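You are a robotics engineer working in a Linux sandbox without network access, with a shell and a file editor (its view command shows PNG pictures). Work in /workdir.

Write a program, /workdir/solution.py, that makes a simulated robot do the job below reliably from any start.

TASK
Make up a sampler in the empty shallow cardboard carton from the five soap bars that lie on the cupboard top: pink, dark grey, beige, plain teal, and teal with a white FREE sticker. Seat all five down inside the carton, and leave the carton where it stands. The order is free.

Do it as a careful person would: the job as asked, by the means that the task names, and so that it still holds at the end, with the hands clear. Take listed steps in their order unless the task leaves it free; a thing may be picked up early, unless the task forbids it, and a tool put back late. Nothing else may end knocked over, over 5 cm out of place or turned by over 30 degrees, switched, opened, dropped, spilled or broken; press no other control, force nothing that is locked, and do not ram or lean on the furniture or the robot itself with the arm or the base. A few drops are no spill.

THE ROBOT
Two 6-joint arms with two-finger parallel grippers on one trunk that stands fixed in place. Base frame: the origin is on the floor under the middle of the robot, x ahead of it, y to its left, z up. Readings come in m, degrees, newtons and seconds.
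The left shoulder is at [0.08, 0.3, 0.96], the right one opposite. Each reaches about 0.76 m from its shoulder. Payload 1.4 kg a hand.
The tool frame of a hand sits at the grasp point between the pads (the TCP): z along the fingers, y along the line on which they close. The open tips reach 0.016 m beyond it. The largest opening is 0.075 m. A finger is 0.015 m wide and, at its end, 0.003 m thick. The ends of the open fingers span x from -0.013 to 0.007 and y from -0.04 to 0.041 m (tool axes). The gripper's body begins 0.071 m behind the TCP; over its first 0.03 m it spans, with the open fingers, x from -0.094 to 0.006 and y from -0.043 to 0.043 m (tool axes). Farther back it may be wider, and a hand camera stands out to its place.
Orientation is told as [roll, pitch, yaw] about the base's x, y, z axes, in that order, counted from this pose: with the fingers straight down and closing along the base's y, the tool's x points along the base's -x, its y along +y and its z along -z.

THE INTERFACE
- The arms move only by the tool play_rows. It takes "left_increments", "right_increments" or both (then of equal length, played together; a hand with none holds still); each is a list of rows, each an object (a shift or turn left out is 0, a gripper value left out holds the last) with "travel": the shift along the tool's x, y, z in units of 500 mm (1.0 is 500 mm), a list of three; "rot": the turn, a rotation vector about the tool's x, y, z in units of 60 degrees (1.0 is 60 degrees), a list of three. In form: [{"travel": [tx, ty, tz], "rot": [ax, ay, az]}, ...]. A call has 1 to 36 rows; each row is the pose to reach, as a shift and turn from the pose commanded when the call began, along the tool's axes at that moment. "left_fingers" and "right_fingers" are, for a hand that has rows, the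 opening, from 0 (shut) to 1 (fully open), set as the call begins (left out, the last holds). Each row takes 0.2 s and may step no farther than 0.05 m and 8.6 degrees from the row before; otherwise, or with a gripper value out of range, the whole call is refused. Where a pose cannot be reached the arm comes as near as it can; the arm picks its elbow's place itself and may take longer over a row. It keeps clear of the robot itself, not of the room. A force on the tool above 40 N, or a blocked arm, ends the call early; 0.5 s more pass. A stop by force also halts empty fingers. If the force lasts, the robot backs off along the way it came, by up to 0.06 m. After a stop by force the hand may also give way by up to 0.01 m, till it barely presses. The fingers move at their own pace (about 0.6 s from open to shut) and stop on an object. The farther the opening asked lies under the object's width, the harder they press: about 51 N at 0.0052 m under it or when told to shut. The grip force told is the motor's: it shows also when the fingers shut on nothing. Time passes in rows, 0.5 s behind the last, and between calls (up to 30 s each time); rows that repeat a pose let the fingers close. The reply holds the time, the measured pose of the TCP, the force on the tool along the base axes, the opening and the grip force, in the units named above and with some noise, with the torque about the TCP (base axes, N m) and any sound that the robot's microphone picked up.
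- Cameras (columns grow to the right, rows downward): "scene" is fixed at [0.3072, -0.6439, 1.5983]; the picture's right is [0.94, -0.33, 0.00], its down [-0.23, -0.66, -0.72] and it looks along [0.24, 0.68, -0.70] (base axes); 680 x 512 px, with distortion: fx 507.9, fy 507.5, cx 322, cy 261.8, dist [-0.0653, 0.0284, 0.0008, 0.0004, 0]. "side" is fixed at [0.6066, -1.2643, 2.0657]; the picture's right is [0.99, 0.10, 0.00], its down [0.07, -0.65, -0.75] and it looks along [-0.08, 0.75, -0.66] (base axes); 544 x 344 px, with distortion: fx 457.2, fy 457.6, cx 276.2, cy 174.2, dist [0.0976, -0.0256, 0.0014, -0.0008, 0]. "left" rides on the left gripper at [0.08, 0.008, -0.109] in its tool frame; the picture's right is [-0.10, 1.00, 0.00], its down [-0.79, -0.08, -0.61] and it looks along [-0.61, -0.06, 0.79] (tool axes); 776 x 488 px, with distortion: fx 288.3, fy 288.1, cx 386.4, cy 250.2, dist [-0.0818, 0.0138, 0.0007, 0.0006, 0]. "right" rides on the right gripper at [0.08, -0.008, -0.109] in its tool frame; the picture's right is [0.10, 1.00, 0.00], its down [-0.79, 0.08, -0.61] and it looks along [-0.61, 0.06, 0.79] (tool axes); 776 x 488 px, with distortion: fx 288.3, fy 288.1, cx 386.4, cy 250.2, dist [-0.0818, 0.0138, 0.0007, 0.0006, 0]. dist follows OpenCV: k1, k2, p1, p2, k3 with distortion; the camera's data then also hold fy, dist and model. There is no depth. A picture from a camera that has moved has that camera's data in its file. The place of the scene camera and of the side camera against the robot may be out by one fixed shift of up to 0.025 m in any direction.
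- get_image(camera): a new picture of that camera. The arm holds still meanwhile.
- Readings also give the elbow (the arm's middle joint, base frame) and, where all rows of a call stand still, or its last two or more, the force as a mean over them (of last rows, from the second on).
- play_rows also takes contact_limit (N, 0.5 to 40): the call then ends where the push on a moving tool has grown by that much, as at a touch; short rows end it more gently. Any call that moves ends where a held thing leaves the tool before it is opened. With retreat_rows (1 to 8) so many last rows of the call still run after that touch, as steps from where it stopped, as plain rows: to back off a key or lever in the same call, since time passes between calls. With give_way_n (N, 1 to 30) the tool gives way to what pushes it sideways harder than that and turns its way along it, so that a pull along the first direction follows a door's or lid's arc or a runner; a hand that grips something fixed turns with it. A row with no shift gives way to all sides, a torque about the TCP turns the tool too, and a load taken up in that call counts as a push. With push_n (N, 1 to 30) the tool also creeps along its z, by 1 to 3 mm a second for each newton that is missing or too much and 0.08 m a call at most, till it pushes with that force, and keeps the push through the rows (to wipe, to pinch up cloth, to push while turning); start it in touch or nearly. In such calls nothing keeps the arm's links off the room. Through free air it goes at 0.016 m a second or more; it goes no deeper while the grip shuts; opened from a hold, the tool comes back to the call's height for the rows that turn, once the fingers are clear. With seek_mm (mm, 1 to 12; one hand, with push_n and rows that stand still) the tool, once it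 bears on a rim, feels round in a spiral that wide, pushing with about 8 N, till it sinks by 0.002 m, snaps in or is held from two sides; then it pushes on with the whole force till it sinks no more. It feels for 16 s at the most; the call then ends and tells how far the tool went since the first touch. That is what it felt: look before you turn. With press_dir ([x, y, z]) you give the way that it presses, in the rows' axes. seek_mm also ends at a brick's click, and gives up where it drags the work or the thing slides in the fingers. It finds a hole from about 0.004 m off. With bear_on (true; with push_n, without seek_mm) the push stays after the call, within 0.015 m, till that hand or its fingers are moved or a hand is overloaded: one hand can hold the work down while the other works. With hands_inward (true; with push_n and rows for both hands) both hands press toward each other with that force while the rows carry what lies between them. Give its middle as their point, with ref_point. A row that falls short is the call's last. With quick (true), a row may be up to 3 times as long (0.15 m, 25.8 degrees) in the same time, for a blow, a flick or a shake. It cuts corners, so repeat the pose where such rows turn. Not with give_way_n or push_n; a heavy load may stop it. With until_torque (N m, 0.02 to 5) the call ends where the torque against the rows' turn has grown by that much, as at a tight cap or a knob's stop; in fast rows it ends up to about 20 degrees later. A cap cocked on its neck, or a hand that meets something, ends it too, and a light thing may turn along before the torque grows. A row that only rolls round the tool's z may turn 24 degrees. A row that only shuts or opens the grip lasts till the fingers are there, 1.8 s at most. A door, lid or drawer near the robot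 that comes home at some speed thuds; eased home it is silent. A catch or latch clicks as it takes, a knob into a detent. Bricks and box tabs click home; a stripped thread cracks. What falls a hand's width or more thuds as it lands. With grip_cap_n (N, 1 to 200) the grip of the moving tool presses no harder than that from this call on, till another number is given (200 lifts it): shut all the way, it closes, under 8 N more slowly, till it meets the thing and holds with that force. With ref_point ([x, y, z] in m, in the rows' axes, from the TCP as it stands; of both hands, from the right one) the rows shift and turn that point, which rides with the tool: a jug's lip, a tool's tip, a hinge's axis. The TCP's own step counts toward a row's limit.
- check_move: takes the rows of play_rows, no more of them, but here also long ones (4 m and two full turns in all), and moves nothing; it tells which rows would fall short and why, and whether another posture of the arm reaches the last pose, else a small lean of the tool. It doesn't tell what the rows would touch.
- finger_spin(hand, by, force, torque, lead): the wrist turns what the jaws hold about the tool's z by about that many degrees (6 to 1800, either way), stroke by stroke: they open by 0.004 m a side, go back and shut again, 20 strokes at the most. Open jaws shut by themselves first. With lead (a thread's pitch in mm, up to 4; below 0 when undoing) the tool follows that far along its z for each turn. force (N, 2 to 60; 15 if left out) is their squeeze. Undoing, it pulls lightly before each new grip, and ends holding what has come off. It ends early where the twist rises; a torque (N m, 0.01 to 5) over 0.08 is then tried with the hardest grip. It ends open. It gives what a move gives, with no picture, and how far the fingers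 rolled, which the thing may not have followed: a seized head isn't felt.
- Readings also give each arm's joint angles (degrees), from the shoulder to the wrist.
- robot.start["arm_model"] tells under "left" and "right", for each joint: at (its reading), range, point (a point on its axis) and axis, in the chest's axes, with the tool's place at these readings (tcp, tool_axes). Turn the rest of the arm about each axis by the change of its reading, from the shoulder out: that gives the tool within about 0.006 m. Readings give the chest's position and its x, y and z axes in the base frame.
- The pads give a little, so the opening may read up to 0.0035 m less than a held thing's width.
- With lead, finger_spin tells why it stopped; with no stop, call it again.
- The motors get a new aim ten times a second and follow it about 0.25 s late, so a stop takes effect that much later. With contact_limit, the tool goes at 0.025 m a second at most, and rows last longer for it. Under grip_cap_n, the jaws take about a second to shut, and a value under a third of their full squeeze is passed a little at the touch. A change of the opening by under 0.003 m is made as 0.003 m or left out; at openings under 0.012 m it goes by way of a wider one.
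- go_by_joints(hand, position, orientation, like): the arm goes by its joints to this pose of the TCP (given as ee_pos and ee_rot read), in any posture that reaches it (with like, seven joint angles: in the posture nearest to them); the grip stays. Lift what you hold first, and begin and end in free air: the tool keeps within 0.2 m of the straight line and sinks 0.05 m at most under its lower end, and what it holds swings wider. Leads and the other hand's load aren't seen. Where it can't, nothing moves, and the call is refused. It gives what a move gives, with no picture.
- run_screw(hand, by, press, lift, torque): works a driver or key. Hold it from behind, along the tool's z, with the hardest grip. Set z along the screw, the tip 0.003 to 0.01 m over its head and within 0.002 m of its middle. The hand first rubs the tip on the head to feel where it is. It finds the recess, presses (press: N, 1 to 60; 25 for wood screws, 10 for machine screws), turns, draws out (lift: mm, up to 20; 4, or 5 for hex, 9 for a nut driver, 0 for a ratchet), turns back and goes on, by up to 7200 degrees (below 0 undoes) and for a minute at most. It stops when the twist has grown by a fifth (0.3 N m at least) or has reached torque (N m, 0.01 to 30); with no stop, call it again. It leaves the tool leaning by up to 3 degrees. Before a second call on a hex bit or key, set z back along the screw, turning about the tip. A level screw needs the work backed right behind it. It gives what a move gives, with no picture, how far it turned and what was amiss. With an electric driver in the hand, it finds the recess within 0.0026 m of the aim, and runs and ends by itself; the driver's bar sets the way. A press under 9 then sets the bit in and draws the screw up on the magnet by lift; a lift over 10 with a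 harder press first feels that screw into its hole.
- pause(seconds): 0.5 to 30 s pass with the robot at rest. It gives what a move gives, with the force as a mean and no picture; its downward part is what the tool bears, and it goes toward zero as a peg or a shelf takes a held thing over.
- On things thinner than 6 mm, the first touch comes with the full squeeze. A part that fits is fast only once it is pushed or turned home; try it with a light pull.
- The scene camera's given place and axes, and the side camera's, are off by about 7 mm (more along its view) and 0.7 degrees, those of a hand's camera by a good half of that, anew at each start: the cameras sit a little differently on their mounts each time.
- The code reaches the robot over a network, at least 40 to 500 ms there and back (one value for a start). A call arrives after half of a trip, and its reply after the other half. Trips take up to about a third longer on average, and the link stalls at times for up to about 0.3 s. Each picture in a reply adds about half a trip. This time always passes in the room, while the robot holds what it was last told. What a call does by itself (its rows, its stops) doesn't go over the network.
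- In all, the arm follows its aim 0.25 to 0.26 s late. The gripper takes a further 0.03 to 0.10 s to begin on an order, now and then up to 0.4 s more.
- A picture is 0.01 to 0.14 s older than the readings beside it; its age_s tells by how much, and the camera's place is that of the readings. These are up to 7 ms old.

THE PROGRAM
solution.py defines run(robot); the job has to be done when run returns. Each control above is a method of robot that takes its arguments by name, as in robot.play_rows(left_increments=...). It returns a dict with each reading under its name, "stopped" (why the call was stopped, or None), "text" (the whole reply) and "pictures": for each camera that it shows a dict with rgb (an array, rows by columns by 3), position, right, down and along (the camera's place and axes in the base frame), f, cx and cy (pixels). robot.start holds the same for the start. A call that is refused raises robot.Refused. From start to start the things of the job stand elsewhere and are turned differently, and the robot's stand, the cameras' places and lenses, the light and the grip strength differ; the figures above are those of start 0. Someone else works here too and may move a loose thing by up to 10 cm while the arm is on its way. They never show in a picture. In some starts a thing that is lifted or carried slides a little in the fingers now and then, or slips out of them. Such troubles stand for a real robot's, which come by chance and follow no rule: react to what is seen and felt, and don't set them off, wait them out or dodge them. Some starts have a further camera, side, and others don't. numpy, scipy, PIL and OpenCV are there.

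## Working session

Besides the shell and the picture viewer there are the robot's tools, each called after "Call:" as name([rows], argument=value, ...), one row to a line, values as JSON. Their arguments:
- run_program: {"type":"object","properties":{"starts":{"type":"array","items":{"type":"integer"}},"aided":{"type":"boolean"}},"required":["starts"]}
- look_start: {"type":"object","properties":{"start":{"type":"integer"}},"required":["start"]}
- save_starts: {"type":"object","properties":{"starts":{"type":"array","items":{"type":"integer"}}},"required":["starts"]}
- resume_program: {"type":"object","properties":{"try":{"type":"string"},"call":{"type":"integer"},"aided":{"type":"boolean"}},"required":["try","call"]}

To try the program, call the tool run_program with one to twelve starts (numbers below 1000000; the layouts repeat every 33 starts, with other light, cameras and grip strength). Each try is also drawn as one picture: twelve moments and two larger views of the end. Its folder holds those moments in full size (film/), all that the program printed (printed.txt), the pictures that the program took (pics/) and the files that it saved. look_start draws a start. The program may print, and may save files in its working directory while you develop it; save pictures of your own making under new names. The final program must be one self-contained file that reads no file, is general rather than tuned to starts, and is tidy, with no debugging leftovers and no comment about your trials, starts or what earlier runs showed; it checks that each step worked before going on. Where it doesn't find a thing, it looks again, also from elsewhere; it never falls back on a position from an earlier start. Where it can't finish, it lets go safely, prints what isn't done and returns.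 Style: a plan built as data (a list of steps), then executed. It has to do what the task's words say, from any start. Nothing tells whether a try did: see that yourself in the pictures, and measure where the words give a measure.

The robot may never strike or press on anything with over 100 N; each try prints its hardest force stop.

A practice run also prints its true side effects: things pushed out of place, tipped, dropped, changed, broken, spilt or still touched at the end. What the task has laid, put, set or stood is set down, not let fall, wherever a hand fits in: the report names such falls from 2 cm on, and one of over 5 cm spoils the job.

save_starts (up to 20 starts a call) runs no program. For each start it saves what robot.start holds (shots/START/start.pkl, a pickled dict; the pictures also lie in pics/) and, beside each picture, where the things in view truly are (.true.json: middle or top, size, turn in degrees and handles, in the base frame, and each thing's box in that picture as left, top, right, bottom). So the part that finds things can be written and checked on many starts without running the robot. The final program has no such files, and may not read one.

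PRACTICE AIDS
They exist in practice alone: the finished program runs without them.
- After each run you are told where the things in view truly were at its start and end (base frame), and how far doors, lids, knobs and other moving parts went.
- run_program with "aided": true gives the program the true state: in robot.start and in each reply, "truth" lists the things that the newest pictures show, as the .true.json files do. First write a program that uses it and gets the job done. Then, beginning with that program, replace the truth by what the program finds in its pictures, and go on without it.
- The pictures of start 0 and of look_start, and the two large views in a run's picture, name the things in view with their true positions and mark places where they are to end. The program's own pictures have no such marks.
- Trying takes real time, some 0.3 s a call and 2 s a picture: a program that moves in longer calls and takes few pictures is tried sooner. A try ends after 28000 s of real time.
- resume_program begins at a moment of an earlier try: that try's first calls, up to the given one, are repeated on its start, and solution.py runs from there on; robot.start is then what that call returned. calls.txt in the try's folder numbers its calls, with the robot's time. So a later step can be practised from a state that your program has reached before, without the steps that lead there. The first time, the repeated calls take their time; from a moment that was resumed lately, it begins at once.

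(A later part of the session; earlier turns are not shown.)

```bash
cd /workdir; cat src/60_motion.py src/70_job.py
```

```text
# ------------------------------------------------------------------------------------ motion

FRICTION = np.radians([0.2, 0.72, 0.3, 0.15, 0.3, 0.22])    # by how much each joint trails its aim


class Trouble(Exception):
    """A step went wrong, and the things may now lie anywhere."""


class Outdated(Trouble):
    """A step no longer fits the things as they have just been seen."""


class Driver:
    """Moves the arms to true poses, by way of their error models and readings."""

    def __init__(self, robot):
        self.robot, self.reply = robot, robot.start
        self.leads = {"left": np.zeros(6), "right": np.zeros(6)}

    def joints(self, arm):
        return arm.invert(arm.reading(self.reply))

    def tool(self, arm):
        return arm.tool(self.joints(arm))

    def width(self, arm):
        return self.reply[arm.name + "_width"]

    def view(self, arm):
        return View(arm, self.robot.get_image(camera=arm.name)["pictures"][arm.name], self.width(arm))

    def led(self, arm, poses):
        """Steps to the poses, with each joint aimed ahead of its way by what friction holds it back."""
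        joints, lead, steps = self.joints(arm), self.leads[arm.name], []
        origin = inv(arm.frames(joints + lead)[-1])
        for goal in arm.invert(np.array(poses)):
            joints, lead = goal, np.clip(lead + 2 * (goal - joints), -FRICTION, FRICTION)
            steps.append(unscrew(origin @ arm.frames(joints + lead)[-1]))
        self.leads[arm.name] = lead
        return steps

    def play(self, arm, poses, **options):
        """Pass through poses, given as they should read, and come to rest at the last."""
        poses = list(poses) + [poses[-1]]
        for first in range(0, len(poses), 36):
            steps = self.led(arm, poses[first:first + 36])
            rows = [{"travel": (s[3:] / 0.5).tolist(), "rot": (np.degrees(s[:3]) / 60).tolist()} for s in steps]
            try:
                self.reply = self.robot.play_rows(**{arm.name + "_increments": rows}, **options)
            except self.robot.Refused as refusal:
                raise Trouble(f"the {arm.name} arm refused to move: {refusal}") from refusal
            if self.reply["stopped"]:
                raise Trouble(f"the {arm.name} arm was stopped: {self.reply['stopped']}")

    def follow(self, arm, way, stride, **options):
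        """Play way(share), for share from 0 to 1, in as few rows as the stride allows."""
        for count in itertools.count(1):
            poses = [way(share) for share in np.linspace(0, 1, count + 1)]
            if all(np.all(np.less(apart(a, b), (stride, 4 * stride))) for a, b in zip(poses, poses[1:])):
                return self.play(arm, poses[1:], **options)

    def swing(self, arm, pose, points, ceiling):
        """Go by the joints, in an arc that keeps the points (tool frame) well over the ceiling."""
        begin, end = self.joints(arm), arm.joints_for(pose)
        length = max(apart(self.tool(arm), pose) * np.array([1, 0.1]))

        def way(share):
            joints = begin + share * (end - begin)
            tool = arm.tool(joints)
            lack = max(ceiling + 0.035 - lowest(tool, points), 0) * min(min(share, 1 - share) * length / 0.04, 1)
            joints[1] -= lack / np.linalg.norm(tool[:2, 3] - arm.foot[:2])
            return arm.frames(joints)[-1]

        self.follow(arm, way, 0.023)

    def line(self, arm, pose, stride=0.005):
        begin, end = arm.reading(self.reply), arm.frames(arm.joints_for(pose))[-1]
        self.follow(arm, lambda share: blend(begin, end, share), stride)

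    def settle(self, arm, pose, limits=(0.003,)):
        """Work off what the soft joints have left undone, ever more warily; tells how far off the tool remains."""
        for within, share in zip(limits, (1, 1, 0.5, 0.5)):
            if np.all(np.less(apart(self.tool(arm), pose), (within, 7 * within))):
                break
            self.line(arm, blend(self.tool(arm), pose, share))
        return gap(self.tool(arm), pose)

    def stages(self, arm, begin, end, shares):
        """Go along a line in stages, each of which makes up for what the last fell short."""
        for share in shares:
            self.line(arm, blend(begin, end, share))

    def drag(self, arm, pose):
        """Go along a line, bearing down lightly all the way."""
        begin, end = arm.reading(self.reply), arm.frames(arm.joints_for(pose))[-1]
        way = blend(begin, end, np.maximum(np.arange(-8, 17) / 16, 0))
        self.play(arm, way, push_n=2, press_dir=(-begin[2, :3]).tolist())

    def fingers(self, arm, width, rows=4):
        share = float(np.clip(width / OPEN, 0, 1))
        self.play(arm, [arm.reading(self.reply)] * rows, **{arm.name + "_fingers": share})
        return self.width(arm)


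# --------------------------------------------------------------------------------------- job

# Poses of the left hand (x, y, z, heading, lean); the right hand's are their mirror images.
PARK = (0.30, 0.40, 1.10, 10, 35)
SURVEY = ((0.42, 0.30, 1.06, 0, 25), (0.40, 0.33, 0.99, 25, 8), (0.46, 0.29, 1.00, -45, 25),
          (0.58, 0.24, 1.03, 0, 35), (0.50, 0.14, 1.02, 15, 35), (0.44, 0.14, 1.06, -35, 25))
SEARCH = ((0.36, 0.26, 1.04, 0, 5), (0.55, 0.36, 1.03, 10, 30), (0.62, 0.30, 1.02, -10, 42),
          (0.56, 0.08, 1.03, -25, 38), (0.42, 0.04, 1.03, -40, 12))
# Small departures from a planned place that may make setting down easier.
NUDGES = lattice(*[np.arange(-2, 3) * 0.003] * 2, np.radians([-3, 0, 3]))


def posture(arm, x, y, z, heading, lean):
    return hand_pose((x, y * arm.side, z), np.radians(heading) * arm.side, np.radians(lean))


def feasible(option, what):
    if np.isinf(option.cost):
        raise Outdated(f"there is no way to {what}")
    return option


class Job:
    """Executes steps, and checks by sight and by feel that each has worked."""

    def __init__(self, robot):
        self.drive = Driver(robot)
        self.world = World([Arm(name, robot.start) for name in ("left", "right")])
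        self.things = {}                      # as last seen, and as the arm that saw them has to take them
        self.held, self.grip = None, None     # the bar last taken, and while it is held the tool in its frame
        self.out = set(self.world.arms)       # the arms that are not parked
        self.slipped = {}                     # bars taken up and not set down since, and the tries to regain each

    # Getting about

    def load(self):
        """The points that ride with the working hand."""
        hand = hand_points(OPEN)
        return hand if self.grip is None else np.vstack([hand, put(inv(self.grip), BAR_POINTS)])

    def ceiling(self):
        return max([RIM, *(top_of(name, pose) for name, pose in self.world.poses().items() if name != "carton")])

    def rise(self, arm):
        """Lift the hand until it is clear of everything."""
        for _ in range(3):
            tool = self.drive.tool(arm)
            lack = self.ceiling() + 0.014 - lowest(tool, self.load())
            if lack > 0.004:
                self.drive.line(arm, hover(arm, tool[None], lack * UP, 0)[0][0], 0.015)

    def go(self, arm, pose):
        for other in self.out - {arm}:
            self.park(other)
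        self.out.add(arm)
        self.rise(arm)
        self.drive.swing(arm, pose, self.load(), self.ceiling())

    def park(self, arm):
        self.rise(arm)
        self.drive.swing(arm, posture(arm, *PARK), self.load(), self.ceiling())
        self.out.discard(arm)

    def over(self, arm, option):
        """Come to rest over the place of an option."""
        if differ(self.drive.tool(arm), option.over, 0.025, 12):
            self.go(arm, option.over)
        self.drive.settle(arm, option.over)

    def down(self, arm, option, shares):
        self.drive.stages(arm, option.over, option.tool, shares)
        if self.drive.settle(arm, option.tool, (0.0015, 0.002, 0.004, 0.004)) > 0.008:
            raise Trouble(f"the {arm.name} hand did not get down to its place")

    def up(self, arm, option):
        self.drive.stages(arm, option.tool, option.over, (0.4, 1))
        self.rise(arm)

    # Looking

    def survey(self):
        """Look over the whole top with both hands, and from more places if something is missing."""
        views = []
        for tour in (SURVEY, SEARCH):
            for arm in self.world.arms:
                closer = [pose for point in self.world.astray.values() for pose in vantages(arm, point)]
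                for pose in [posture(arm, *pose) for pose in tour] + closer * (tour is SEARCH):
                    self.go(arm, shifted(pose, max(RIM + 0.045 - lowest(pose, self.load()), 0) * UP))
                    views.append(self.drive.view(arm))
            self.world.survey(views)
            if len(self.world.stays) > len(NAMES) and not self.world.astray:
                break

    def look(self, arm, search=False):
        """Take a picture from where the hand is; tells which things it shows."""
        reader, hiding = Reader(self.drive.view(arm)), []
        if self.grip is not None:
            grip = reader.fit_held(self.world.faces[self.held], self.grip)
            self.grip = self.grip if grip is None else grip
            hiding = [(arm.tool(reader.view.joints) @ inv(self.grip), BAR + 0.003)]
        shown = self.world.observe(reader, search, hiding)
        self.things = self.world.seen_from(reader.view)
        return shown

    def viewpoints(self, arm, name):
        """Pairs (arm, pose) from which to look at a thing; the other arm's help where little shows to this one."""
        def hidden(viewer, tool):
            label = put(pose, lattice(*np.linspace(-LABEL_HALF, LABEL_HALF, 5).T, [BAR[2]]))
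            return in_sight((tool @ viewer.mount)[:3, 3], label, self.world.solids([name])).mean() < 0.5

        pose, viewers = self.world.stays[name].pose, self.world.arms if self.grip is None else [arm]
        pairs = [(viewer, shifted(tool, max(self.ceiling() + 0.025 - lowest(tool, self.load()), 0) * UP))
                 for viewer in viewers for tool in vantages(viewer, pose[:3, 3])]
        return sorted(pairs, key=lambda pair: (name != "carton" and hidden(*pair), pair[0] is not arm))

    def find(self, arm, *names, from_here=True):
        """See things from where the hand is, or else from elsewhere."""
        shown = self.look(arm, search=self.grip is None) if from_here else set()
        for name in names:
            for viewer, pose in self.viewpoints(arm, name):
                if name not in shown:
                    self.go(viewer, pose)
                    shown |= self.look(viewer, search=self.grip is None)
            if name not in shown:
                raise Trouble(f"the {name} is not where it was")
        return self.things[names[0]]

    def others(self, *names):
        return {name: pose for name, pose in self.things.items() if name not in names}

    # Steps

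    def do(self, step):
        """Execute a step; tells whether the things now lie as the plan has foreseen."""
        before = self.things = self.world.flattened()
        if step.name in self.slipped:
            self.slipped[step.name] += 1
        try:
            {"carry": self.carry, "shove": self.shove}[step.action](step)
        except Trouble as trouble:
            if not isinstance(trouble, Outdated):
                self.world.lose(step.name, self.drive.tool(step.arm))
            raise
        after = self.world.flattened()
        foreseen = {**before, step.name: after["carton"] @ step.goal}
        return foreseen.keys() == after.keys() and not any(differ(after[n], foreseen[n], 0.004, 4) for n in after)

    def carry(self, step):
        """Take a bar to its goal; if that fails with the bar still in hand, put it back."""
        arm, name = step.arm, step.name
        origin, bar = self.approach(arm, name, step.how)
        try:
            self.take(arm, name, origin, bar)
            self.place(arm, name, step.goal)
        except Trouble:
            if self.holds(arm):
                self.rise(arm)
                self.over(arm, origin)
                self.down(arm, origin, (0.3, 0.6, 0.85, 1))
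                self.release(arm, name, origin, bar)
            raise

    def holds(self, arm):
        return self.grip is not None and abs(self.drive.width(arm) - 2 * BAR[1]) < 0.005

    def approach(self, arm, name, grip):
        """Bring the open fingers down round a bar; tells by which option, and where the bar lies."""
        def aim():
            for margins in (DOING, WEDGED)[:1 + (name in self.slipped or name in self.world.astray)]:
                option = pick_option(arm, grip, self.things[name], self.others(name), margins)
                if np.isfinite(option.cost):
                    break
            return feasible(option, f"take the {name} bar")

        self.over(arm, aim())
        for again in range(4):
            bar, option = self.find(arm, name), aim()
            self.over(arm, option)
            self.drive.stages(arm, option.over, option.tool, (0.3, 0.5))
            shown = self.look(arm, search=True)
            if (name in shown or again) and not differ(self.things[name], bar, 0.008, 6):
                break
            self.rise(arm)
        else:
            raise Trouble(f"the {name} bar keeps moving")
        change = aligned(self.things[name], bar) @ inv(bar)
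        option = Option(option.cost, change @ option.tool, change @ option.over)
        self.down(arm, option, (0.55, 0.85, 1))
        return option, change @ bar

    def take(self, arm, name, option, bar):
        self.drive.fingers(arm, 0)
        self.held, self.grip = name, gripped(inv(bar) @ self.drive.tool(arm))
        if not self.holds(arm):
            raise Trouble(f"the fingers did not close on the {name} bar")
        del self.world.stays[name], self.things[name]
        self.slipped[name] = 0
        self.up(arm, option)

    def place(self, arm, name, goal):
        """Set the held bar down at a goal in the carton's frame."""
        def slot():
            return self.things["carton"] @ goal

        def aim():
            slots = slot() @ rigid(np.outer(NUDGES[:, 2], UP), NUDGES * (1, 1, 0))
            departure = ((NUDGES / (0.005, 0.005, 0.07)) ** 2).sum(1)
            options = place_options(arm, self.grip, slots, self.things, DOING, FINE_SLANTS)
            return feasible(cheapest(options, departure), f"set the {name} bar down")

        self.over(arm, aim())
        for _ in range(3):
            if in_carton(np.eye(4), goal):
                self.find(arm, "carton")
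            else:
                self.look(arm)
            aimed, grip, option = slot(), self.grip, aim()
            self.over(arm, option)
            self.drive.stages(arm, option.over, option.tool, (0.15, 0.35))
            self.look(arm)
            if not self.holds(arm):
                raise Trouble(f"the {name} bar has slipped out")
            if not differ(slot(), aimed, 0.005, 3) and not differ(inv(self.grip), inv(grip), 0.004, 4):
                break
            self.rise(arm)
        change = slot() @ inv(aimed)
        option = Option(option.cost, change @ option.tool, change @ option.over)
        self.down(arm, option, (0.45, 0.7, 0.9, 1))
        self.release(arm, name, option, aimed)
        self.find(arm, name)

    def release(self, arm, name, option, slot):
        bar = self.drive.tool(arm) @ inv(self.grip)
        self.drive.fingers(arm, RELEASE)
        self.grip = None
        self.world.stays[name] = Stay(name, flat(*bar[:2, 3], slot[2, 3], yaw_of(bar)))
        self.world.astray.pop(name, None)
        self.slipped.pop(name, None)
        self.up(arm, option)
        self.drive.fingers(arm, OPEN, 1)

    def shove(self, step):
        """Slide a bar with the shut fingers."""
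        def check():
            if differ(self.things[name], planned, 0.008, 6):
                raise Outdated(f"the {name} bar has moved")

        arm, name, stroke = step.arm, step.name, step.how
        planned, names = self.things[name], [name, "carton"][:1 + in_carton(np.eye(4), step.goal)]
        bar = self.find(arm, *names, from_here=False)
        check()
        row = self.world.packed() if in_carton(self.things["carton"], bar) and not stroke.drag else [name]
        begin, end = stroke_options(arm, bar, stroke, self.others(*row), DOING)
        feasible(begin, f"shove the {name} bar")
        self.drive.fingers(arm, 0, 1)
        self.over(arm, begin)
        self.look(arm, search=True)
        check()
        self.down(arm, begin, (0.3, 0.6, 0.85, 1))
        if stroke.drag:
            self.drive.drag(arm, end.tool)
            self.rise(arm)
        else:
            count = 1 + int(gap(begin.tool, end.tool) / 0.016)
            self.drive.stages(arm, begin.tool, end.tool, np.arange(1, count + 1) / count)
            self.drive.settle(arm, end.tool)
            self.up(arm, end)
        self.drive.fingers(arm, OPEN, 1)
        self.world.stays[name] = Stay(name, aligned(self.things["carton"] @ step.goal, bar))
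        if not differ(self.find(arm, *names, from_here=False), bar, np.linalg.norm(stroke.travel) / 4, 5):
            raise Outdated(f"the {name} bar did not slide")

    def let_go(self):
        """Open the hands where they are, and take them out of the way."""
        self.grip = None
        for arm, _ in itertools.product(list(self.out), range(3)):
            with contextlib.suppress(Trouble):
                if arm in self.out:
                    if 0.01 < self.drive.width(arm) < RELEASE - 0.003:
                        self.drive.fingers(arm, RELEASE)
                    self.park(arm)
                    self.drive.fingers(arm, OPEN, 1)

    def undone(self):
        """The bars that are not known to lie seated in the carton."""
        poses = self.world.poses()
        return [name for name in NAMES
                if name not in poses or "carton" not in poses or level_of(poses["carton"], poses[name]) is None]


def gripped(tool):
    """The tool in the frame of a bar, once the closing fingers have centred and squared that."""
    squared = rigid(np.cross(tool[:3, 1], (0, np.sign(tool[1, 1]), 0))) @ tool
    squared[:3, 3] = tool[:3, 3] * (1, 0, 1)
    return squared


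def run(robot):
    job, failures, lost = Job(robot), [], True
    for _ in range(60):
        step = None
        try:
            if lost:
                job.survey()
            plan = Planner(job.world, failures, job.slipped).plan() if "carton" in job.world.stays else []
            if not plan and (lost or not job.undone()) or len(failures) > 12:
                break
            lost = not plan
            for step in plan:
                if not job.do(step):
                    break
        except Trouble as trouble:
            print(f"Planning anew: {trouble}.")
            failures += [step] if step else []
            lost = not isinstance(trouble, Outdated)
            job.let_go()
    job.let_go()
    undone = job.undone()
    print(f"Not seated in the carton: {', '.join(undone)}." if undone else "All five bars are seated in the carton.")
    for name in job.slipped:
        print(f"The {name} bar has slipped from the fingers and could not be taken up again.")
```

```bash
cd /workdir; cat src/10_geometry.py; cat dev/ed.py; cat dev/build.py
```

```text
"""Pack five soap bars into the shallow carton, flat and in two layers.

The hand cameras find the bars (by their labels) and the carton (by its outline), and every
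picture also refines a model of each arm's errors. From what has been seen a plan is built as a
list of steps. The steps are executed and checked one by one, and the plan is built anew
whenever the world turns out to differ from it.
"""
import contextlib
import functools
import heapq
import itertools
from collections import namedtuple

import cv2
import numpy as np
from scipy.spatial.transform import Rotation

NAMES = ("pink", "dark grey", "beige", "plain teal", "stickered teal")
TOP = 0.86                                    # height of the cupboard top
BAR = np.array([0.0575, 0.0305, 0.0105])      # half sizes
CARTON = np.array([0.131, 0.079, 0.030])
WALL = 0.003
FLOOR, RIM = TOP + WALL, TOP + 2 * CARTON[2]
OPEN = 0.075
UP = np.array([0.0, 0.0, 1.0])


# ---------------------------------------------------------------------------------- geometry

def rigid(turn=(0, 0, 0), shift=(0, 0, 0)):
    """4 x 4 pose (or a stack of them) from a rotation vector and a shift."""
    turn, shift = np.broadcast_arrays(np.array(turn, float), np.array(shift, float))
    pose = np.zeros(turn.shape[:-1] + (4, 4))
    pose[..., :3, :3] = Rotation.from_rotvec(turn.reshape(-1, 3).copy()).as_matrix().reshape(turn.shape + (3,))
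    pose[..., :3, 3], pose[..., 3, 3] = shift, 1
    return pose


def screw(x):
    return rigid(x[:3], x[3:])


def unscrew(pose):
    return np.r_[Rotation.from_matrix(pose[:3, :3]).as_rotvec(), pose[:3, 3]]


def inv(pose):
    return np.linalg.inv(pose)


def put(pose, points):
    """Points given in the frame of pose, told in the frame that pose is given in."""
    return points @ np.swapaxes(pose[..., :3, :3], -1, -2) + pose[..., None, :3, 3]


def adjoint(pose):
    turn, shift = pose[:3, :3], pose[:3, 3]
    return np.block([[turn, np.zeros((3, 3))], [np.cross(shift, turn.T).T, turn]])


def flat(x, y, z, yaw):
    return rigid((0, 0, yaw), (x, y, z))


def yaw_of(pose):
    return np.arctan2(pose[..., 1, 0], pose[..., 0, 0])


def shifted(pose, by):
    return rigid(shift=by) @ pose


def blend(a, b, share):
    """Poses on the straight way from a to b."""
    share = np.asarray(share, float)[..., None]
    pose = a @ rigid(share * unscrew(inv(a) @ b)[:3])
    pose[..., :3, 3] = a[:3, 3] + share * (b[:3, 3] - a[:3, 3])
    return pose


def apart(a, b):
    """Distance and angle between two poses."""
    step = unscrew(inv(a) @ b)
    return np.linalg.norm(step[3:]), np.linalg.norm(step[:3])


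def gap(a, b):
    return np.linalg.norm(a[:3, 3] - b[:3, 3])


def aligned(pose, like):
    """The pose of a box, or that with its other end foremost, whichever is nearer to the given one."""
    return pose @ rigid(np.pi * UP * (pose[:3, 0] @ like[:3, 0] < 0))


def differ(a, b, distance, degrees):
    """Whether two poses of a bar or of the carton differ by more than that, either end foremost."""
    return not np.all(np.less(apart(aligned(a, b), b), (distance, np.radians(degrees))))


def lies_flat(pose):
    return pose[2, 2] > 0.99


def lattice(*axes):
    return np.stack(np.meshgrid(*axes, indexing="ij"), -1).reshape(-1, len(axes))


def corners(half):
    return lattice(*[(-h, h) for h in half])


def half_of(name):
    return CARTON if name == "carton" else BAR


def solids_of(name, pose):
    """A thing as a list of boxes (pose, half sizes)."""
    if name != "carton":
        return [(pose, BAR)]
    walls = []
    for axis, sign in itertools.product((0, 1), (-1, 1)):
        half, middle = CARTON.copy(), np.zeros(3)
        half[axis], middle[axis] = WALL / 2, sign * (CARTON[axis] - WALL / 2)
        walls.append((pose @ rigid(shift=middle), half))
    return walls


class Arm:
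    """Kinematics of one arm, with the errors between its readings and the truth."""

    AXES = np.array([[0, 0, 1], [0, 1, 0], [0, 1, 0], [0, 1, 0], [1, 0, 0], [0, 0, 1]], float)
    LINKS = np.array([[0.02, 0, 0], [0, 0, 0.264], [-0.06, 0, 0.245], [0, 0, 0.074],
                      [0, 0, 0], [0.044, 0, 0.1663]])
    LOW = np.radians([-100, -80, 31, -84, -80, -112])
    HIGH = np.radians([100, 110, 165, 84, 80, 112])
    # Spread of the errors: base (turn, shift), joint zeros, camera mount (turn, shift).
    SPREAD = np.r_[[0.015] * 3, [0.012] * 3, np.radians([1, 1.5, 1.5, 4, 4, 4]),
                   [0.006] * 3, [0.004] * 3]

    def __init__(self, name, start):
        self.name, self.side = name, 1 if name == "left" else -1
        self.foot = np.array([0.06, 0.3 * self.side, start["chest position"][2]])
        self.mount = inv(self.reading(start)) @ camera_pose(start["pictures"][name])
        self.base, self.zeros, self.seat = np.eye(4), np.zeros(6), np.eye(4)

    def reading(self, reply):
        turn = Rotation.from_euler("xyz", reply[self.name + "_ee_rot"], degrees=True)
        return rigid(turn.as_rotvec(), reply[self.name + "_ee_pos"]) @ rigid((0, np.pi, 0))

    def frames(self, joints):
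        frames = [rigid(shift=self.foot)]
        for turn, link in zip(rigid(self.AXES * joints[:, None]), rigid(shift=self.LINKS)):
            frames.append(frames[-1] @ turn @ link)
        return frames

    def invert(self, pose):
        """Joint angles of the ideal arm; out of reach, the elbow comes out straight."""
        turn = pose[..., :3, :3]
        wrist = pose[..., :3, 3] - turn @ self.LINKS[5] - self.foot
        swing = np.arctan2(wrist[..., 1], wrist[..., 0])
        cos, sin = np.cos(swing)[..., None], np.sin(swing)[..., None]
        ahead = cos * turn[..., 0, :] + sin * turn[..., 1, :]
        across = cos * turn[..., 1, :] - sin * turn[..., 0, :]
        pitch = np.arctan2(ahead[..., 2], turn[..., 2, 2]) % (2 * np.pi)
        out = np.hypot(wrist[..., 0], wrist[..., 1]) - self.LINKS[0, 0] - self.LINKS[3, 2] * np.sin(pitch)
        up = wrist[..., 2] - self.LINKS[3, 2] * np.cos(pitch)
        upper, fore = np.linalg.norm(self.LINKS[1:3], axis=1)
        bend = np.arccos(np.clip((out**2 + up**2 - upper**2 - fore**2) / (2 * upper * fore), -1, 1))
        shoulder = np.arctan2(out, up) - np.arctan2(fore * np.sin(bend), upper + fore * np.cos(bend))
        elbow = bend - np.arctan2(self.LINKS[2, 0], self.LINKS[2, 2])
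        return np.stack([swing, shoulder, elbow, pitch - shoulder - elbow,
                         -np.arcsin(np.clip(across[..., 2], -1, 1)),
                         np.arctan2(across[..., 0], across[..., 1])], -1)

    def tool(self, joints):
        """Where the tool truly is at these joint readings."""
        return self.base @ self.frames(joints + self.zeros)[-1]

    def camera(self, joints):
        return self.tool(joints) @ self.mount @ self.seat

    def joints_for(self, pose):
        return self.invert(inv(self.base) @ pose) - self.zeros

    def slack(self, pose):
        """How far the joints stay within their range, as read and in truth (radians)."""
        joints = self.joints_for(pose)
        return np.min([np.minimum(q - self.LOW, self.HIGH - q).min(-1)
                       for q in (joints, joints + self.zeros)], axis=0)


def camera_pose(picture):
    axes = np.column_stack([picture["right"], picture["down"], picture["along"]])
    return rigid(Rotation.from_matrix(axes).as_rotvec(), picture["position"])


def hand_pose(point, heading, lean=0.0, tilt=0.0):
    """Tool pose whose fingers point down, leant towards heading and tilted sideways."""
    heading, lean, tilt = (np.asarray(a, float)[..., None] for a in (heading, lean, tilt))
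    x, y, z = np.eye(3)
    return rigid(heading * z, point) @ rigid(tilt * x) @ rigid((np.pi - lean) * y)
def sub(f,a,b,n=1):
    s=open(f).read(); assert s.count(a)>=1,(f,a); open(f,'w').write(s.replace(a,b) if n==0 else s.replace(a,b,n))
def between(f,a,b,new):
    s=open(f).read(); i=s.index(a); j=s.index(b,i) if b else len(s); open(f,'w').write(s[:i]+new+s[j:])
G,V,W,R,P,M,J=['/workdir/src/'+n+'.py' for n in '10_geometry 20_vision 30_world 40_reach 50_plan 60_motion 70_job'.split()]
import glob,sys
def source(extra=(),upto='99'):
    s=''.join(open(f).read() for f in sorted(glob.glob('/workdir/src/*.py')) if f.split('/')[-1][:2]<=upto)
    return s+''.join('\n\n'+open(f).read() for f in extra)
if __name__=='__main__':
    upto='99'; a=sys.argv[1:]
    if a and a[0].isdigit(): upto=a.pop(0)
    open('/workdir/solution.py','w').write(source(a,upto))
```

```bash
cd /workdir/dev; for f in t41.py t43.py t47.py t49.py t50.py t51.py t52.py logx.py; do echo "### $f"; cat $f; done
```

```text
### t41.py
from t10 import *
def setup(s,over=None):
    T=layout(s); c=others_of(s)
    w=World(ideal()); w.stays={n:Stay(n,p) for n,p in T.items()}; w.note_ground(); w.clutter=fake_clutter(c)
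    w.stays={n:w.stays[n] for n in ('carton','plain teal')}
    if over is not None: w.stays['plain teal']=Stay('plain teal',flat(over[0],over[1],TOP+BAR[2],np.radians(over[2])))
    return w
if __name__=='__main__':
  for s,over in ((29,None),(31,None),(31,(.71,.072,129))):
    w=setup(s,over); P=Planner(w,[],{}); P.margins=TIGHT; name='plain teal'; bar=P.things[name]; others=P.without(name)
    print('==',s,over,[show(x) for x in P.draw(name) or []], 'ground',w.ground[:,0].round(2).tolist())
    spots,resting=P.spots(others)
    def remoteness(poses):
        turns = abs((yaw_of(poses)[:, None] - yaw_of(spots) + np.pi / 2) % np.pi - np.pi / 2)
        ways = np.linalg.norm(poses[:, None, :2, 3] - spots[:, :2, 3], axis=2) + 0.04 * turns
        return (3 + resting.min((0, 1)) / 2 + 30 * ways).min(1)
    print(bar[:2,3],np.degrees(yaw_of(bar)),'rem',remoteness(bar[None]))
    strokes=pushes_on(bar,(-.05,-.04,-.02,0,.02,.04,.05),(-45,-30,0,30,45),(.02,.03,.06,.09)); out=[]
    for st in strokes:
        e=slides(bar,[st],.064)[0,1,-1]; rem=remoteness(e[None])[0]
        if rem>remoteness(bar[None])+1.5: continue
        for arm in P.arms[:1]:
            c=stroke_options(arm,bar,st,others,TIGHT)[0].cost
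            if np.isfinite(c):
                room=P.footprint_room(e[None],others)[0]; pl=P.placing(e[None],others,[(0,0)]).min()
                out.append((pl,rem,c,arm.name,(st.spot@bar[:3,:3]*1000)[:2].round(),(st.travel[:2]*1000).round(),(e[:2,3]*1000).round(),round(np.degrees(yaw_of(e))%180),'room',round(room*1000),'ground',round(P.on_ground(e[None])[0]*1000)))
    print(len(out),'feasible'); 
    for o in sorted(out,key=lambda o:(o[0],o[1]))[:25]: print('   %.1f %.1f %.1f'%o[:3],*o[3:])
### t43.py
from t41 import *
import collections
CNT=collections.Counter(); _os=Planner.open_strokes; _mk=Planner.making
def os_(s,*a): CNT['exp']+=1; return _os(s,*a)
def mk(s,*a): CNT['mk']+=1; return _mk(s,*a)
Planner.open_strokes=os_; Planner.making=mk
def ppp(p): return '(%.0f,%.0f|%.0f)'%(*p[:2,3]*1000,np.degrees(yaw_of(p))%180)
def walk(w,rng=None,verbose=True,name='plain teal'):
    bar=w.stays[name].pose; t0=time.time(); log=[ppp(bar)]
    for k in range(10):
        w.stays[name]=Stay(name,bar); P=Planner(w,[],{}); st=None
        for P.margins in (ROOMY,TIGHT):
            pk=P.picking(name).min()
            if np.isfinite(pk): return True,k,time.time()-t0,log+['pick %.1f%s'%(pk,'!'*(P.margins is TIGHT))]
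            CNT.clear(); t=time.time(); st=P.draw(name)
            if verbose: print('   ',ppp(bar),'TIGHT' if P.margins is TIGHT else 'ROOMY',dict(CNT),'%.0fs'%(time.time()-t),st and show(st[0]),flush=True)
            if st: break
        if not st: break
        st=st[0]; mkc=_mk(P,name,bar,st.how,P.without(name))[0]
        if rng is None: bar=P.carton@st.goal
        else:
            d=np.cross(UP,st.how.travel)/np.linalg.norm(st.how.travel); tr=st.how.travel*(1+rng.normal(-.003,.002)/np.linalg.norm(st.how.travel))+d*rng.normal(0,.002)
            bar=slides(bar,[Stroke(st.how.spot+d*rng.normal(0,.002),tr,False)],.064*np.exp(rng.normal(0,.2)))[0,1,-1]
        log.append('%s%.1f>%s r%.0f'%('!'*(P.margins is TIGHT),mkc,ppp(bar),1000*P.footprint_room(bar,P.without(name))))
    return False,k,time.time()-t0,log
if __name__=='__main__':
  for s,over in ((29,None),(31,None),(31,(.71,.072,129))):
    print(s,over); print(walk(setup(s,over)),flush=True)
### t47.py
from t43 import *
ARMS=pickle.load(open('cache/arms.pkl','rb'))
def real(w,k):
    for a,v in zip(w.arms,ARMS[k%len(ARMS)]): vars(a).update({n:v[n] for n in('base','zeros','foot')})
if __name__=='__main__':
  a=sys.argv[1:]; 
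  for k in range(int(a[0]),int(a[1])):
    for s in map(int,a[2:]):
        rng=np.random.default_rng(1000*s+k); w=setup(s); real(w,k); b=w.stays['plain teal'].pose
        w.stays['plain teal']=Stay('plain teal',flat(*(b[:3,3]+np.r_[rng.normal(0,.002,2),0]),yaw_of(b)+rng.normal(0,.02)))
        ok,n,t,log=walk(w,rng,False); print(s,k,'ok  ' if ok else 'FAIL',n,'%.0fs'%t,*log,flush=True)
### t49.py
from t47 import *
for k in range(*map(int,sys.argv[1:])):
    s=k%33; rng=np.random.default_rng(k); w=setup(s); real(w,k); b=w.stays['plain teal'].pose; c=w.stays['carton'].pose
    while True:
        a=rng.uniform(0,2*np.pi); q=flat(*(b[:3,3]+rng.uniform(.05,.1)*np.r_[np.cos(a),np.sin(a),0]),yaw_of(b))
        if not in_carton(c,q) and clearance(put(q,BAR_POINTS),{'carton':c})>.01 and put(q,BAR_POINTS)[:,0].max()<others_of(s)[0]+.27: break
    w.stays['plain teal']=Stay('plain teal',q); w.note_ground()
    ok,n,t,log=walk(w,rng,False); print(k,'L%d'%s,'ok  ' if ok else 'FAIL',n,'%.0fs'%t,'carton',ppp(c),*log,flush=True)
### t50.py
from lib import *
import re
out=[]
for d in sorted(glob.glob('/workdir/runs/03[0-47]*')):
    s=int(d.split('start')[1]); S=[]; h=open(d+'/snaps.pkl','rb')
    try:
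        while True: S.append(pickle.load(h))
    except EOFError: pass
    txt=open(d+'/log.txt').read()
    steps=[(int(m[1]),m[2],m[3],m[4],m[5]) for m in re.finditer(r'STEP #(\d+) t=\d+ (\w):(\w+):(\w)(.*)',txt)]+[(9999,'','','','')]
    for (c0,act,nm,hand,rest),(c1,*_) in zip(steps,steps[1:]):
        if act!='s' or '>T' not in rest: continue
        X=[x for x in S if c0<x['call']<=c1]; name=[n for n in NAMES if n.startswith(nm)][0]; hand={'L':'left','R':'right'}[hand]
        shut=[x['call'] for x in X if x['kind']=='rows' and x['args'].get(hand+'_fingers')==0]; opn=[x['call'] for x in X if x['kind']=='rows' and x['args'].get(hand+'_fingers')==1]
        if not shut or not opn: continue
        looks=[x for x in X if x['kind']=='look']; L0=[x for x in looks if x['call']<opn[0]][-1]; L1=[x for x in looks if x['call']>opn[0] and name in x['shown']]
        if not L1: continue
        arm=Arm.__new__(Arm); vars(arm).update(L1[0]['arm']) 
        if arm.name!=hand: vars(arm).update(L0['arm'])
        tools=[arm.tool(arm.invert(arm.reading(x['reply']))) for x in X if x['kind']=='rows' and L0['call']<x['call']<opn[0]]
        m=re.match(r'\(\[(-?\d+),(-?\d+)\],\[(-?\d+),(-?\d+)\]\)',rest); v=np.array(list(map(int,m.groups())))/1000
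        b0=L0['after'][name]; b1=aligned(L1[0]['after'][name],b0); b0,b1=[flat(*b[:2,3],TOP+BAR[2],yaw_of(b)) for b in (b0,b1)]
        out.append(dict(run=d.split('/')[-1],call=c0,b0=b0,b1=b1,spot=np.r_[v[:2],0],travel=np.r_[v[2:],0],tools=np.array(tools),carton=L0['after']['carton']))
pickle.dump(out,open('cache/shoves.pkl','wb'))
for o in out:
    b0,b1=o['b0'],o['b1']; st=Stroke(o['spot'],o['travel'],False); e=slides(b0,[st],.064)[0,1,-1]; sp=o['spot']@b0[:3,:3]; ax=np.argmax(abs(sp)/BAR); n=-b0[:3,ax]*np.sign(sp[ax])
    sl=np.degrees(np.arctan2(np.cross(n,o['travel'])[2],n@o['travel'])); T=o['tools']; low=lowest(T,hand_points(0.0))-TOP; k=np.flatnonzero(low<.019)
    if not len(k): continue
    z=T[k[len(k)//2]][:3,2]; f=lambda p:'%4.0f %4.0f %4.0f'%(*(inv(b0)@p)[:2,3]*1000,np.degrees(yaw_of(inv(b0)@p)))
    print('%-12s'%o['run'],'spot %3.0f %3.0f'%tuple(sp[:2]*1000),'slant %3.0f L%3.0f'%(sl,np.linalg.norm(o['travel'])*1000),'h %2.0f'%(np.median(low[k])*1000),'z.n %5.2f lean %2.0f'%(z@n,np.degrees(np.arccos(-z[2]))),'pred',f(e),'true',f(b1))
### t51.py
from t41 import *
w=setup(31); P=Planner(w,[],{}); others=P.without('plain teal'); arm=w.arms[0]; hand=hand_points(OPEN)
for b in ((.723,.079,113),(.724,.025,122),(.713,.128,16),(.731,.118,47)):
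  if b[2]==16: others=Planner(setup(29),[],{}).without('plain teal')
  if b[2]==47: others=Planner(setup(24),[],{}).without('plain teal')
  bar=flat(b[0],b[1],TOP+BAR[2],np.radians(b[2])); print(b)
  for off in (.035,.045,.052):
    for turn in (0,7,14,20,26):
      row=[]
      for roll in (0,6,12):
        best=(-9,)
        for lean in range(30,60,2):
          for h in (.002,.006,.010):
            for end in ENDS:
              for sg,sr in itertools.product((-1,1),(-1,1)):
                g=rigid(shift=(-off,0,0))@rigid(np.radians(sg*turn)*UP)@rigid((np.radians(sr*roll),0,0))@hand_pose((0,0,0),0,np.radians(lean))
                tips=finger_points(2*BAR[1]); g=standing(g,tips.reshape(-1,3),h-BAR[2])
                if max(lowest(g,t.reshape(-1,3)) for t in tips)>BAR[2]-.005 or lowest(g,hand[hand[:,2]<-.05])<.004-BAR[2]: continue
                t=bar@end@g; sl=arm.slack(t)
                if sl>best[0] and clearance(put(t,hand),others)>.002: best=(sl,lean,h*1000)
        row.append('%5.2f l%d h%d'%best if len(best)>1 else '-')
      print('  off',off,'turn',turn,' | '.join(row),flush=True)
### t52.py
from t41 import *
w=setup(31); P=Planner(w,[],{}); others=P.without('plain teal'); arm=w.arms[0]; hand=hand_points(OPEN); tips=finger_points(2*BAR[1])
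def family(offs,turns,rolls,leans,hs):
    G=[]
    for off,turn,roll,lean,h in itertools.product(offs,turns,rolls,leans,hs):
        g=rigid(shift=(-off,0,0))@rigid(np.radians(turn)*UP)@rigid((np.radians(roll),0,0))@hand_pose((0,0,0),0,np.radians(lean))
        g=standing(g,tips.reshape(-1,3),h-BAR[2])
        if max(lowest(g,t.reshape(-1,3)) for t in tips)>BAR[2]-.005 or lowest(g,hand[hand[:,2]<-.05])<.003-BAR[2]: continue
        G+=[e@g for e in ENDS]
    return np.array(G)
F={'now':family((0,.018,.035),(-7,0,7),(0,),(26,37,46),(.002,)),
   'roll9':family((.018,.035),(-7,0,7),(-9,-5,0,5,9),(37,42,46),(.002,)),
   'roll9t14':family((.018,.035),(-14,-7,0,7,14),(-9,-5,0,5,9),(37,42,46),(.002,)),
   'roll9t14o45l52':family((.035,.045),(-14,-7,0,7,14),(-9,-5,0,5,9),(37,42,46,49,52),(.002,.007)),
   'all':family((.035,.045),(-21,-14,-7,0,7,14,21),(-12,-6,0,6,12),(37,42,46,49,52),(.002,.007))}
for nm,G in F.items():
    print(nm,len(G)); ys=np.arange(.13,.055,-.01); print('   ',*['%9.0f'%(y*1000) for y in ys])
    for x in np.arange(.75,.68,-.01):
        row=[]
        for y in ys:
            ok=[]
            for yaw in range(105,175,5):
                bar=flat(x,y,TOP+BAR[2],np.radians(yaw))
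                if clearance(put(bar,BAR_POINTS),others)>0 and np.isfinite(rate(arm,bar@G,hand,others,Margins(.02,.003)).cost.min()): ok.append(yaw)
            row.append('%5d-%d'%(ok[0],ok[-1]) if ok else '        .')
        print('%.0f'%(x*1000),*row,flush=True)
### logx.py
import time,pickle
np.set_printoptions(precision=1,suppress=True,linewidth=220)
LOG=open('log.txt','w'); T0=time.time(); NCALL=[0]
def say(*a): print(*a,file=LOG,flush=True)
SNAP=open('snaps.pkl','wb'); NPIC=[0]
def snap(kind,**k): pickle.dump(dict(kind=kind,call=NCALL[0],pic=NPIC[0],**k),SNAP); SNAP.flush()
def sh(n): return 't' if n=='plain teal' else n[0]
def pp(p): return '(%.0f,%.0f,%.0f|%.0f%s)'%(*(p[:3,3]*1000),np.degrees(yaw_of(p)),'' if p[2,2]>.999 else ' tilt%.0f'%np.degrees(np.arccos(p[2,2])))
GN=[(l,o) for l in (0,14,26,37,46) for o in (0,18,35)]
def show(st):
    g=st.goal; how=GN[[x is st.how for x in GRIPS].index(True)] if st.action=='carry' else ((st.how.spot[:2]*1000).astype(int).tolist(),(st.how.travel[:2]*1000).astype(int).tolist())
    lev=level_of(np.eye(4),g)
    return f"{'D' if st.action=='shove' and st.how.drag else st.action[0]}:{st.name[:3]}:{st.arm.name[0].upper()}{how}>{'T' if lev is None else lev}({g[0,3]*1000:.0f},{g[1,3]*1000:.0f},{np.degrees(yaw_of(g))%180:.0f})".replace(' ','')
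def wrap(cls,name):
    def deco(f):
        orig=getattr(cls,name); setattr(cls,name,lambda s,*a,**k:f(orig,s,*a,**k))
    return deco
class Spy:
    def __init__(s,r): s.r=r; s.start=r.start; s.Refused=r.Refused
    def play_rows(s,**k):
        NCALL[0]+=1; r=s.r.play_rows(**k); snap('rows',args=k,reply={a:b for a,b in r.items() if a not in('pictures','truth','text')}); return r
    def get_image(s,**k):
        NCALL[0]+=1; NPIC[0]+=1; r=s.r.get_image(**k); snap('truth',truth=r.get('truth')); return r
@wrap(Planner,'plan')
def _(o,s):
    t=time.time(); snap('plan',things={n:p for n,p in s.things.items() if isinstance(n,str)},arms=[vars(a) for a in s.arms],ground=s.ground,slipped=dict(s.slipped)); p=o(s); say('PLAN #%d %.0fs'%(NCALL[0],time.time()-t),' '.join(map(show,p))); return p
@wrap(World,'survey')
def _(o,s,V):
    t=time.time(); b=s.poses(); o(s,V); snap('survey',before=b,after=s.poses(),arms=[dict(vars(a)) for a in s.arms],poses=[v.pose for v in V],clutter=[np.float16(c.distances) for c in s.clutter]); say('SURVEY #%d %.0fs'%(NCALL[0],time.time()-t),' '.join(''.join(sh(x.stay.name) for x in v.sightings) or '-' for v in V),' '.join(sh(n)+pp(p) for n,p in s.poses().items()))
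@wrap(World,'hunt')
def _(o,s,V,n):
    t=time.time(); f=o(s,V,n); say('HUNT',n,s.astray[n]*1000,'%.0fs'%(time.time()-t),f and (f.face,round(f.quality,2),pp(f.pose))); return f
@wrap(Sighting,'surprise')
def _(o,s,v):
    r=o(s,v); s.sur=r; return r
@wrap(Reader,'fit_held')
def _(o,s,face,g):
    r=o(s,face,g); d=None if r is None else unscrew(g@inv(r)); Reader.note=' held None' if r is None else ' held %s %s'%(np.degrees(d[:3]),d[3:]*1000); return r
@wrap(Job,'look')
def _(o,s,arm,search=False):
    before={n:(x.pose,x.sighted) for n,x in s.world.stays.items()}; a0=dict(vars(arm)); g0=s.grip
    Reader.note=''; r=o(s,arm,search); v=s.world.views[-1]
    snap('look',before=before,after=s.world.poses(),arm=a0,grip=g0,width=v.width,search=search,shown=r,pose=v.pose)
    say('  look #%d'%NCALL[0],' '.join(sh(x.stay.name)+('%.1f'%x.sur if hasattr(x,'sur') else '+') for x in v.sightings),'wob %.1f'%np.linalg.norm(unscrew(v.wobble)/WOBBLE)+Reader.note); return r
@wrap(Job,'do')
def _(o,s,st):
    say('STEP #%d t=%.0f'%(NCALL[0],time.time()-T0),show(st))
    try: r=o(s,st)
    except Trouble as e: say('  TROUBLE #%d'%NCALL[0],type(e).__name__,str(e)[:110],'w %.4f'%s.drive.width(st.arm)); raise
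    P=s.world.poses(); say('  done',r,pp(inv(P['carton'])@P[st.name]),'carton',pp(P['carton'])); return r
@wrap(Job,'release')
def _(o,s,arm,name,opt,slot):
    c=s.things['carton']; bar=s.drive.tool(arm)@inv(s.grip); say('  release aim',pp(inv(c)@slot),'believed',pp(inv(c)@bar)); snap('release',name=name,believed=inv(c)@bar,aim=inv(c)@slot); o(s,arm,name,opt,slot)
@wrap(Job,'down')
def _(o,s,arm,opt,shares):
    s.drive.errs=[]
    try: o(s,arm,opt,shares)
    finally: say('  down #%d cost %.1f lean %.0f slack %.2f'%(NCALL[0],opt.cost,np.degrees(np.arccos(-opt.tool[2,2])),arm.slack(opt.tool)),' '.join(s.drive.errs),'F',np.array(s.drive.reply[arm.name+'_force'])); s.drive.errs=[]
@wrap(Job,'up')
def _(o,s,arm,opt):
    pre=s.drive.errs; s.drive.errs=[]; w=s.drive.width(arm)
    try: o(s,arm,opt)
    finally: say('  up w %.4f'%w,' '.join(s.drive.errs),'| stroke '+' '.join(pre) if w<.01 else '')
Driver.errs=[]
@wrap(Driver,'line')
def _(o,s,arm,pose,*a):
    o(s,arm,pose,*a); e=(s.tool(arm)[:3,3]-pose[:3,3])*1000; s.errs=s.errs+['%.0f,%.0f,%.0f'%tuple(np.round(e)+0)]
_run=run
def run(robot):
    try: _run(Spy(robot))
    except Exception:
        import traceback; say(traceback.format_exc()); raise
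    say('END #%d t=%.0f'%(NCALL[0],time.time()-T0))
```

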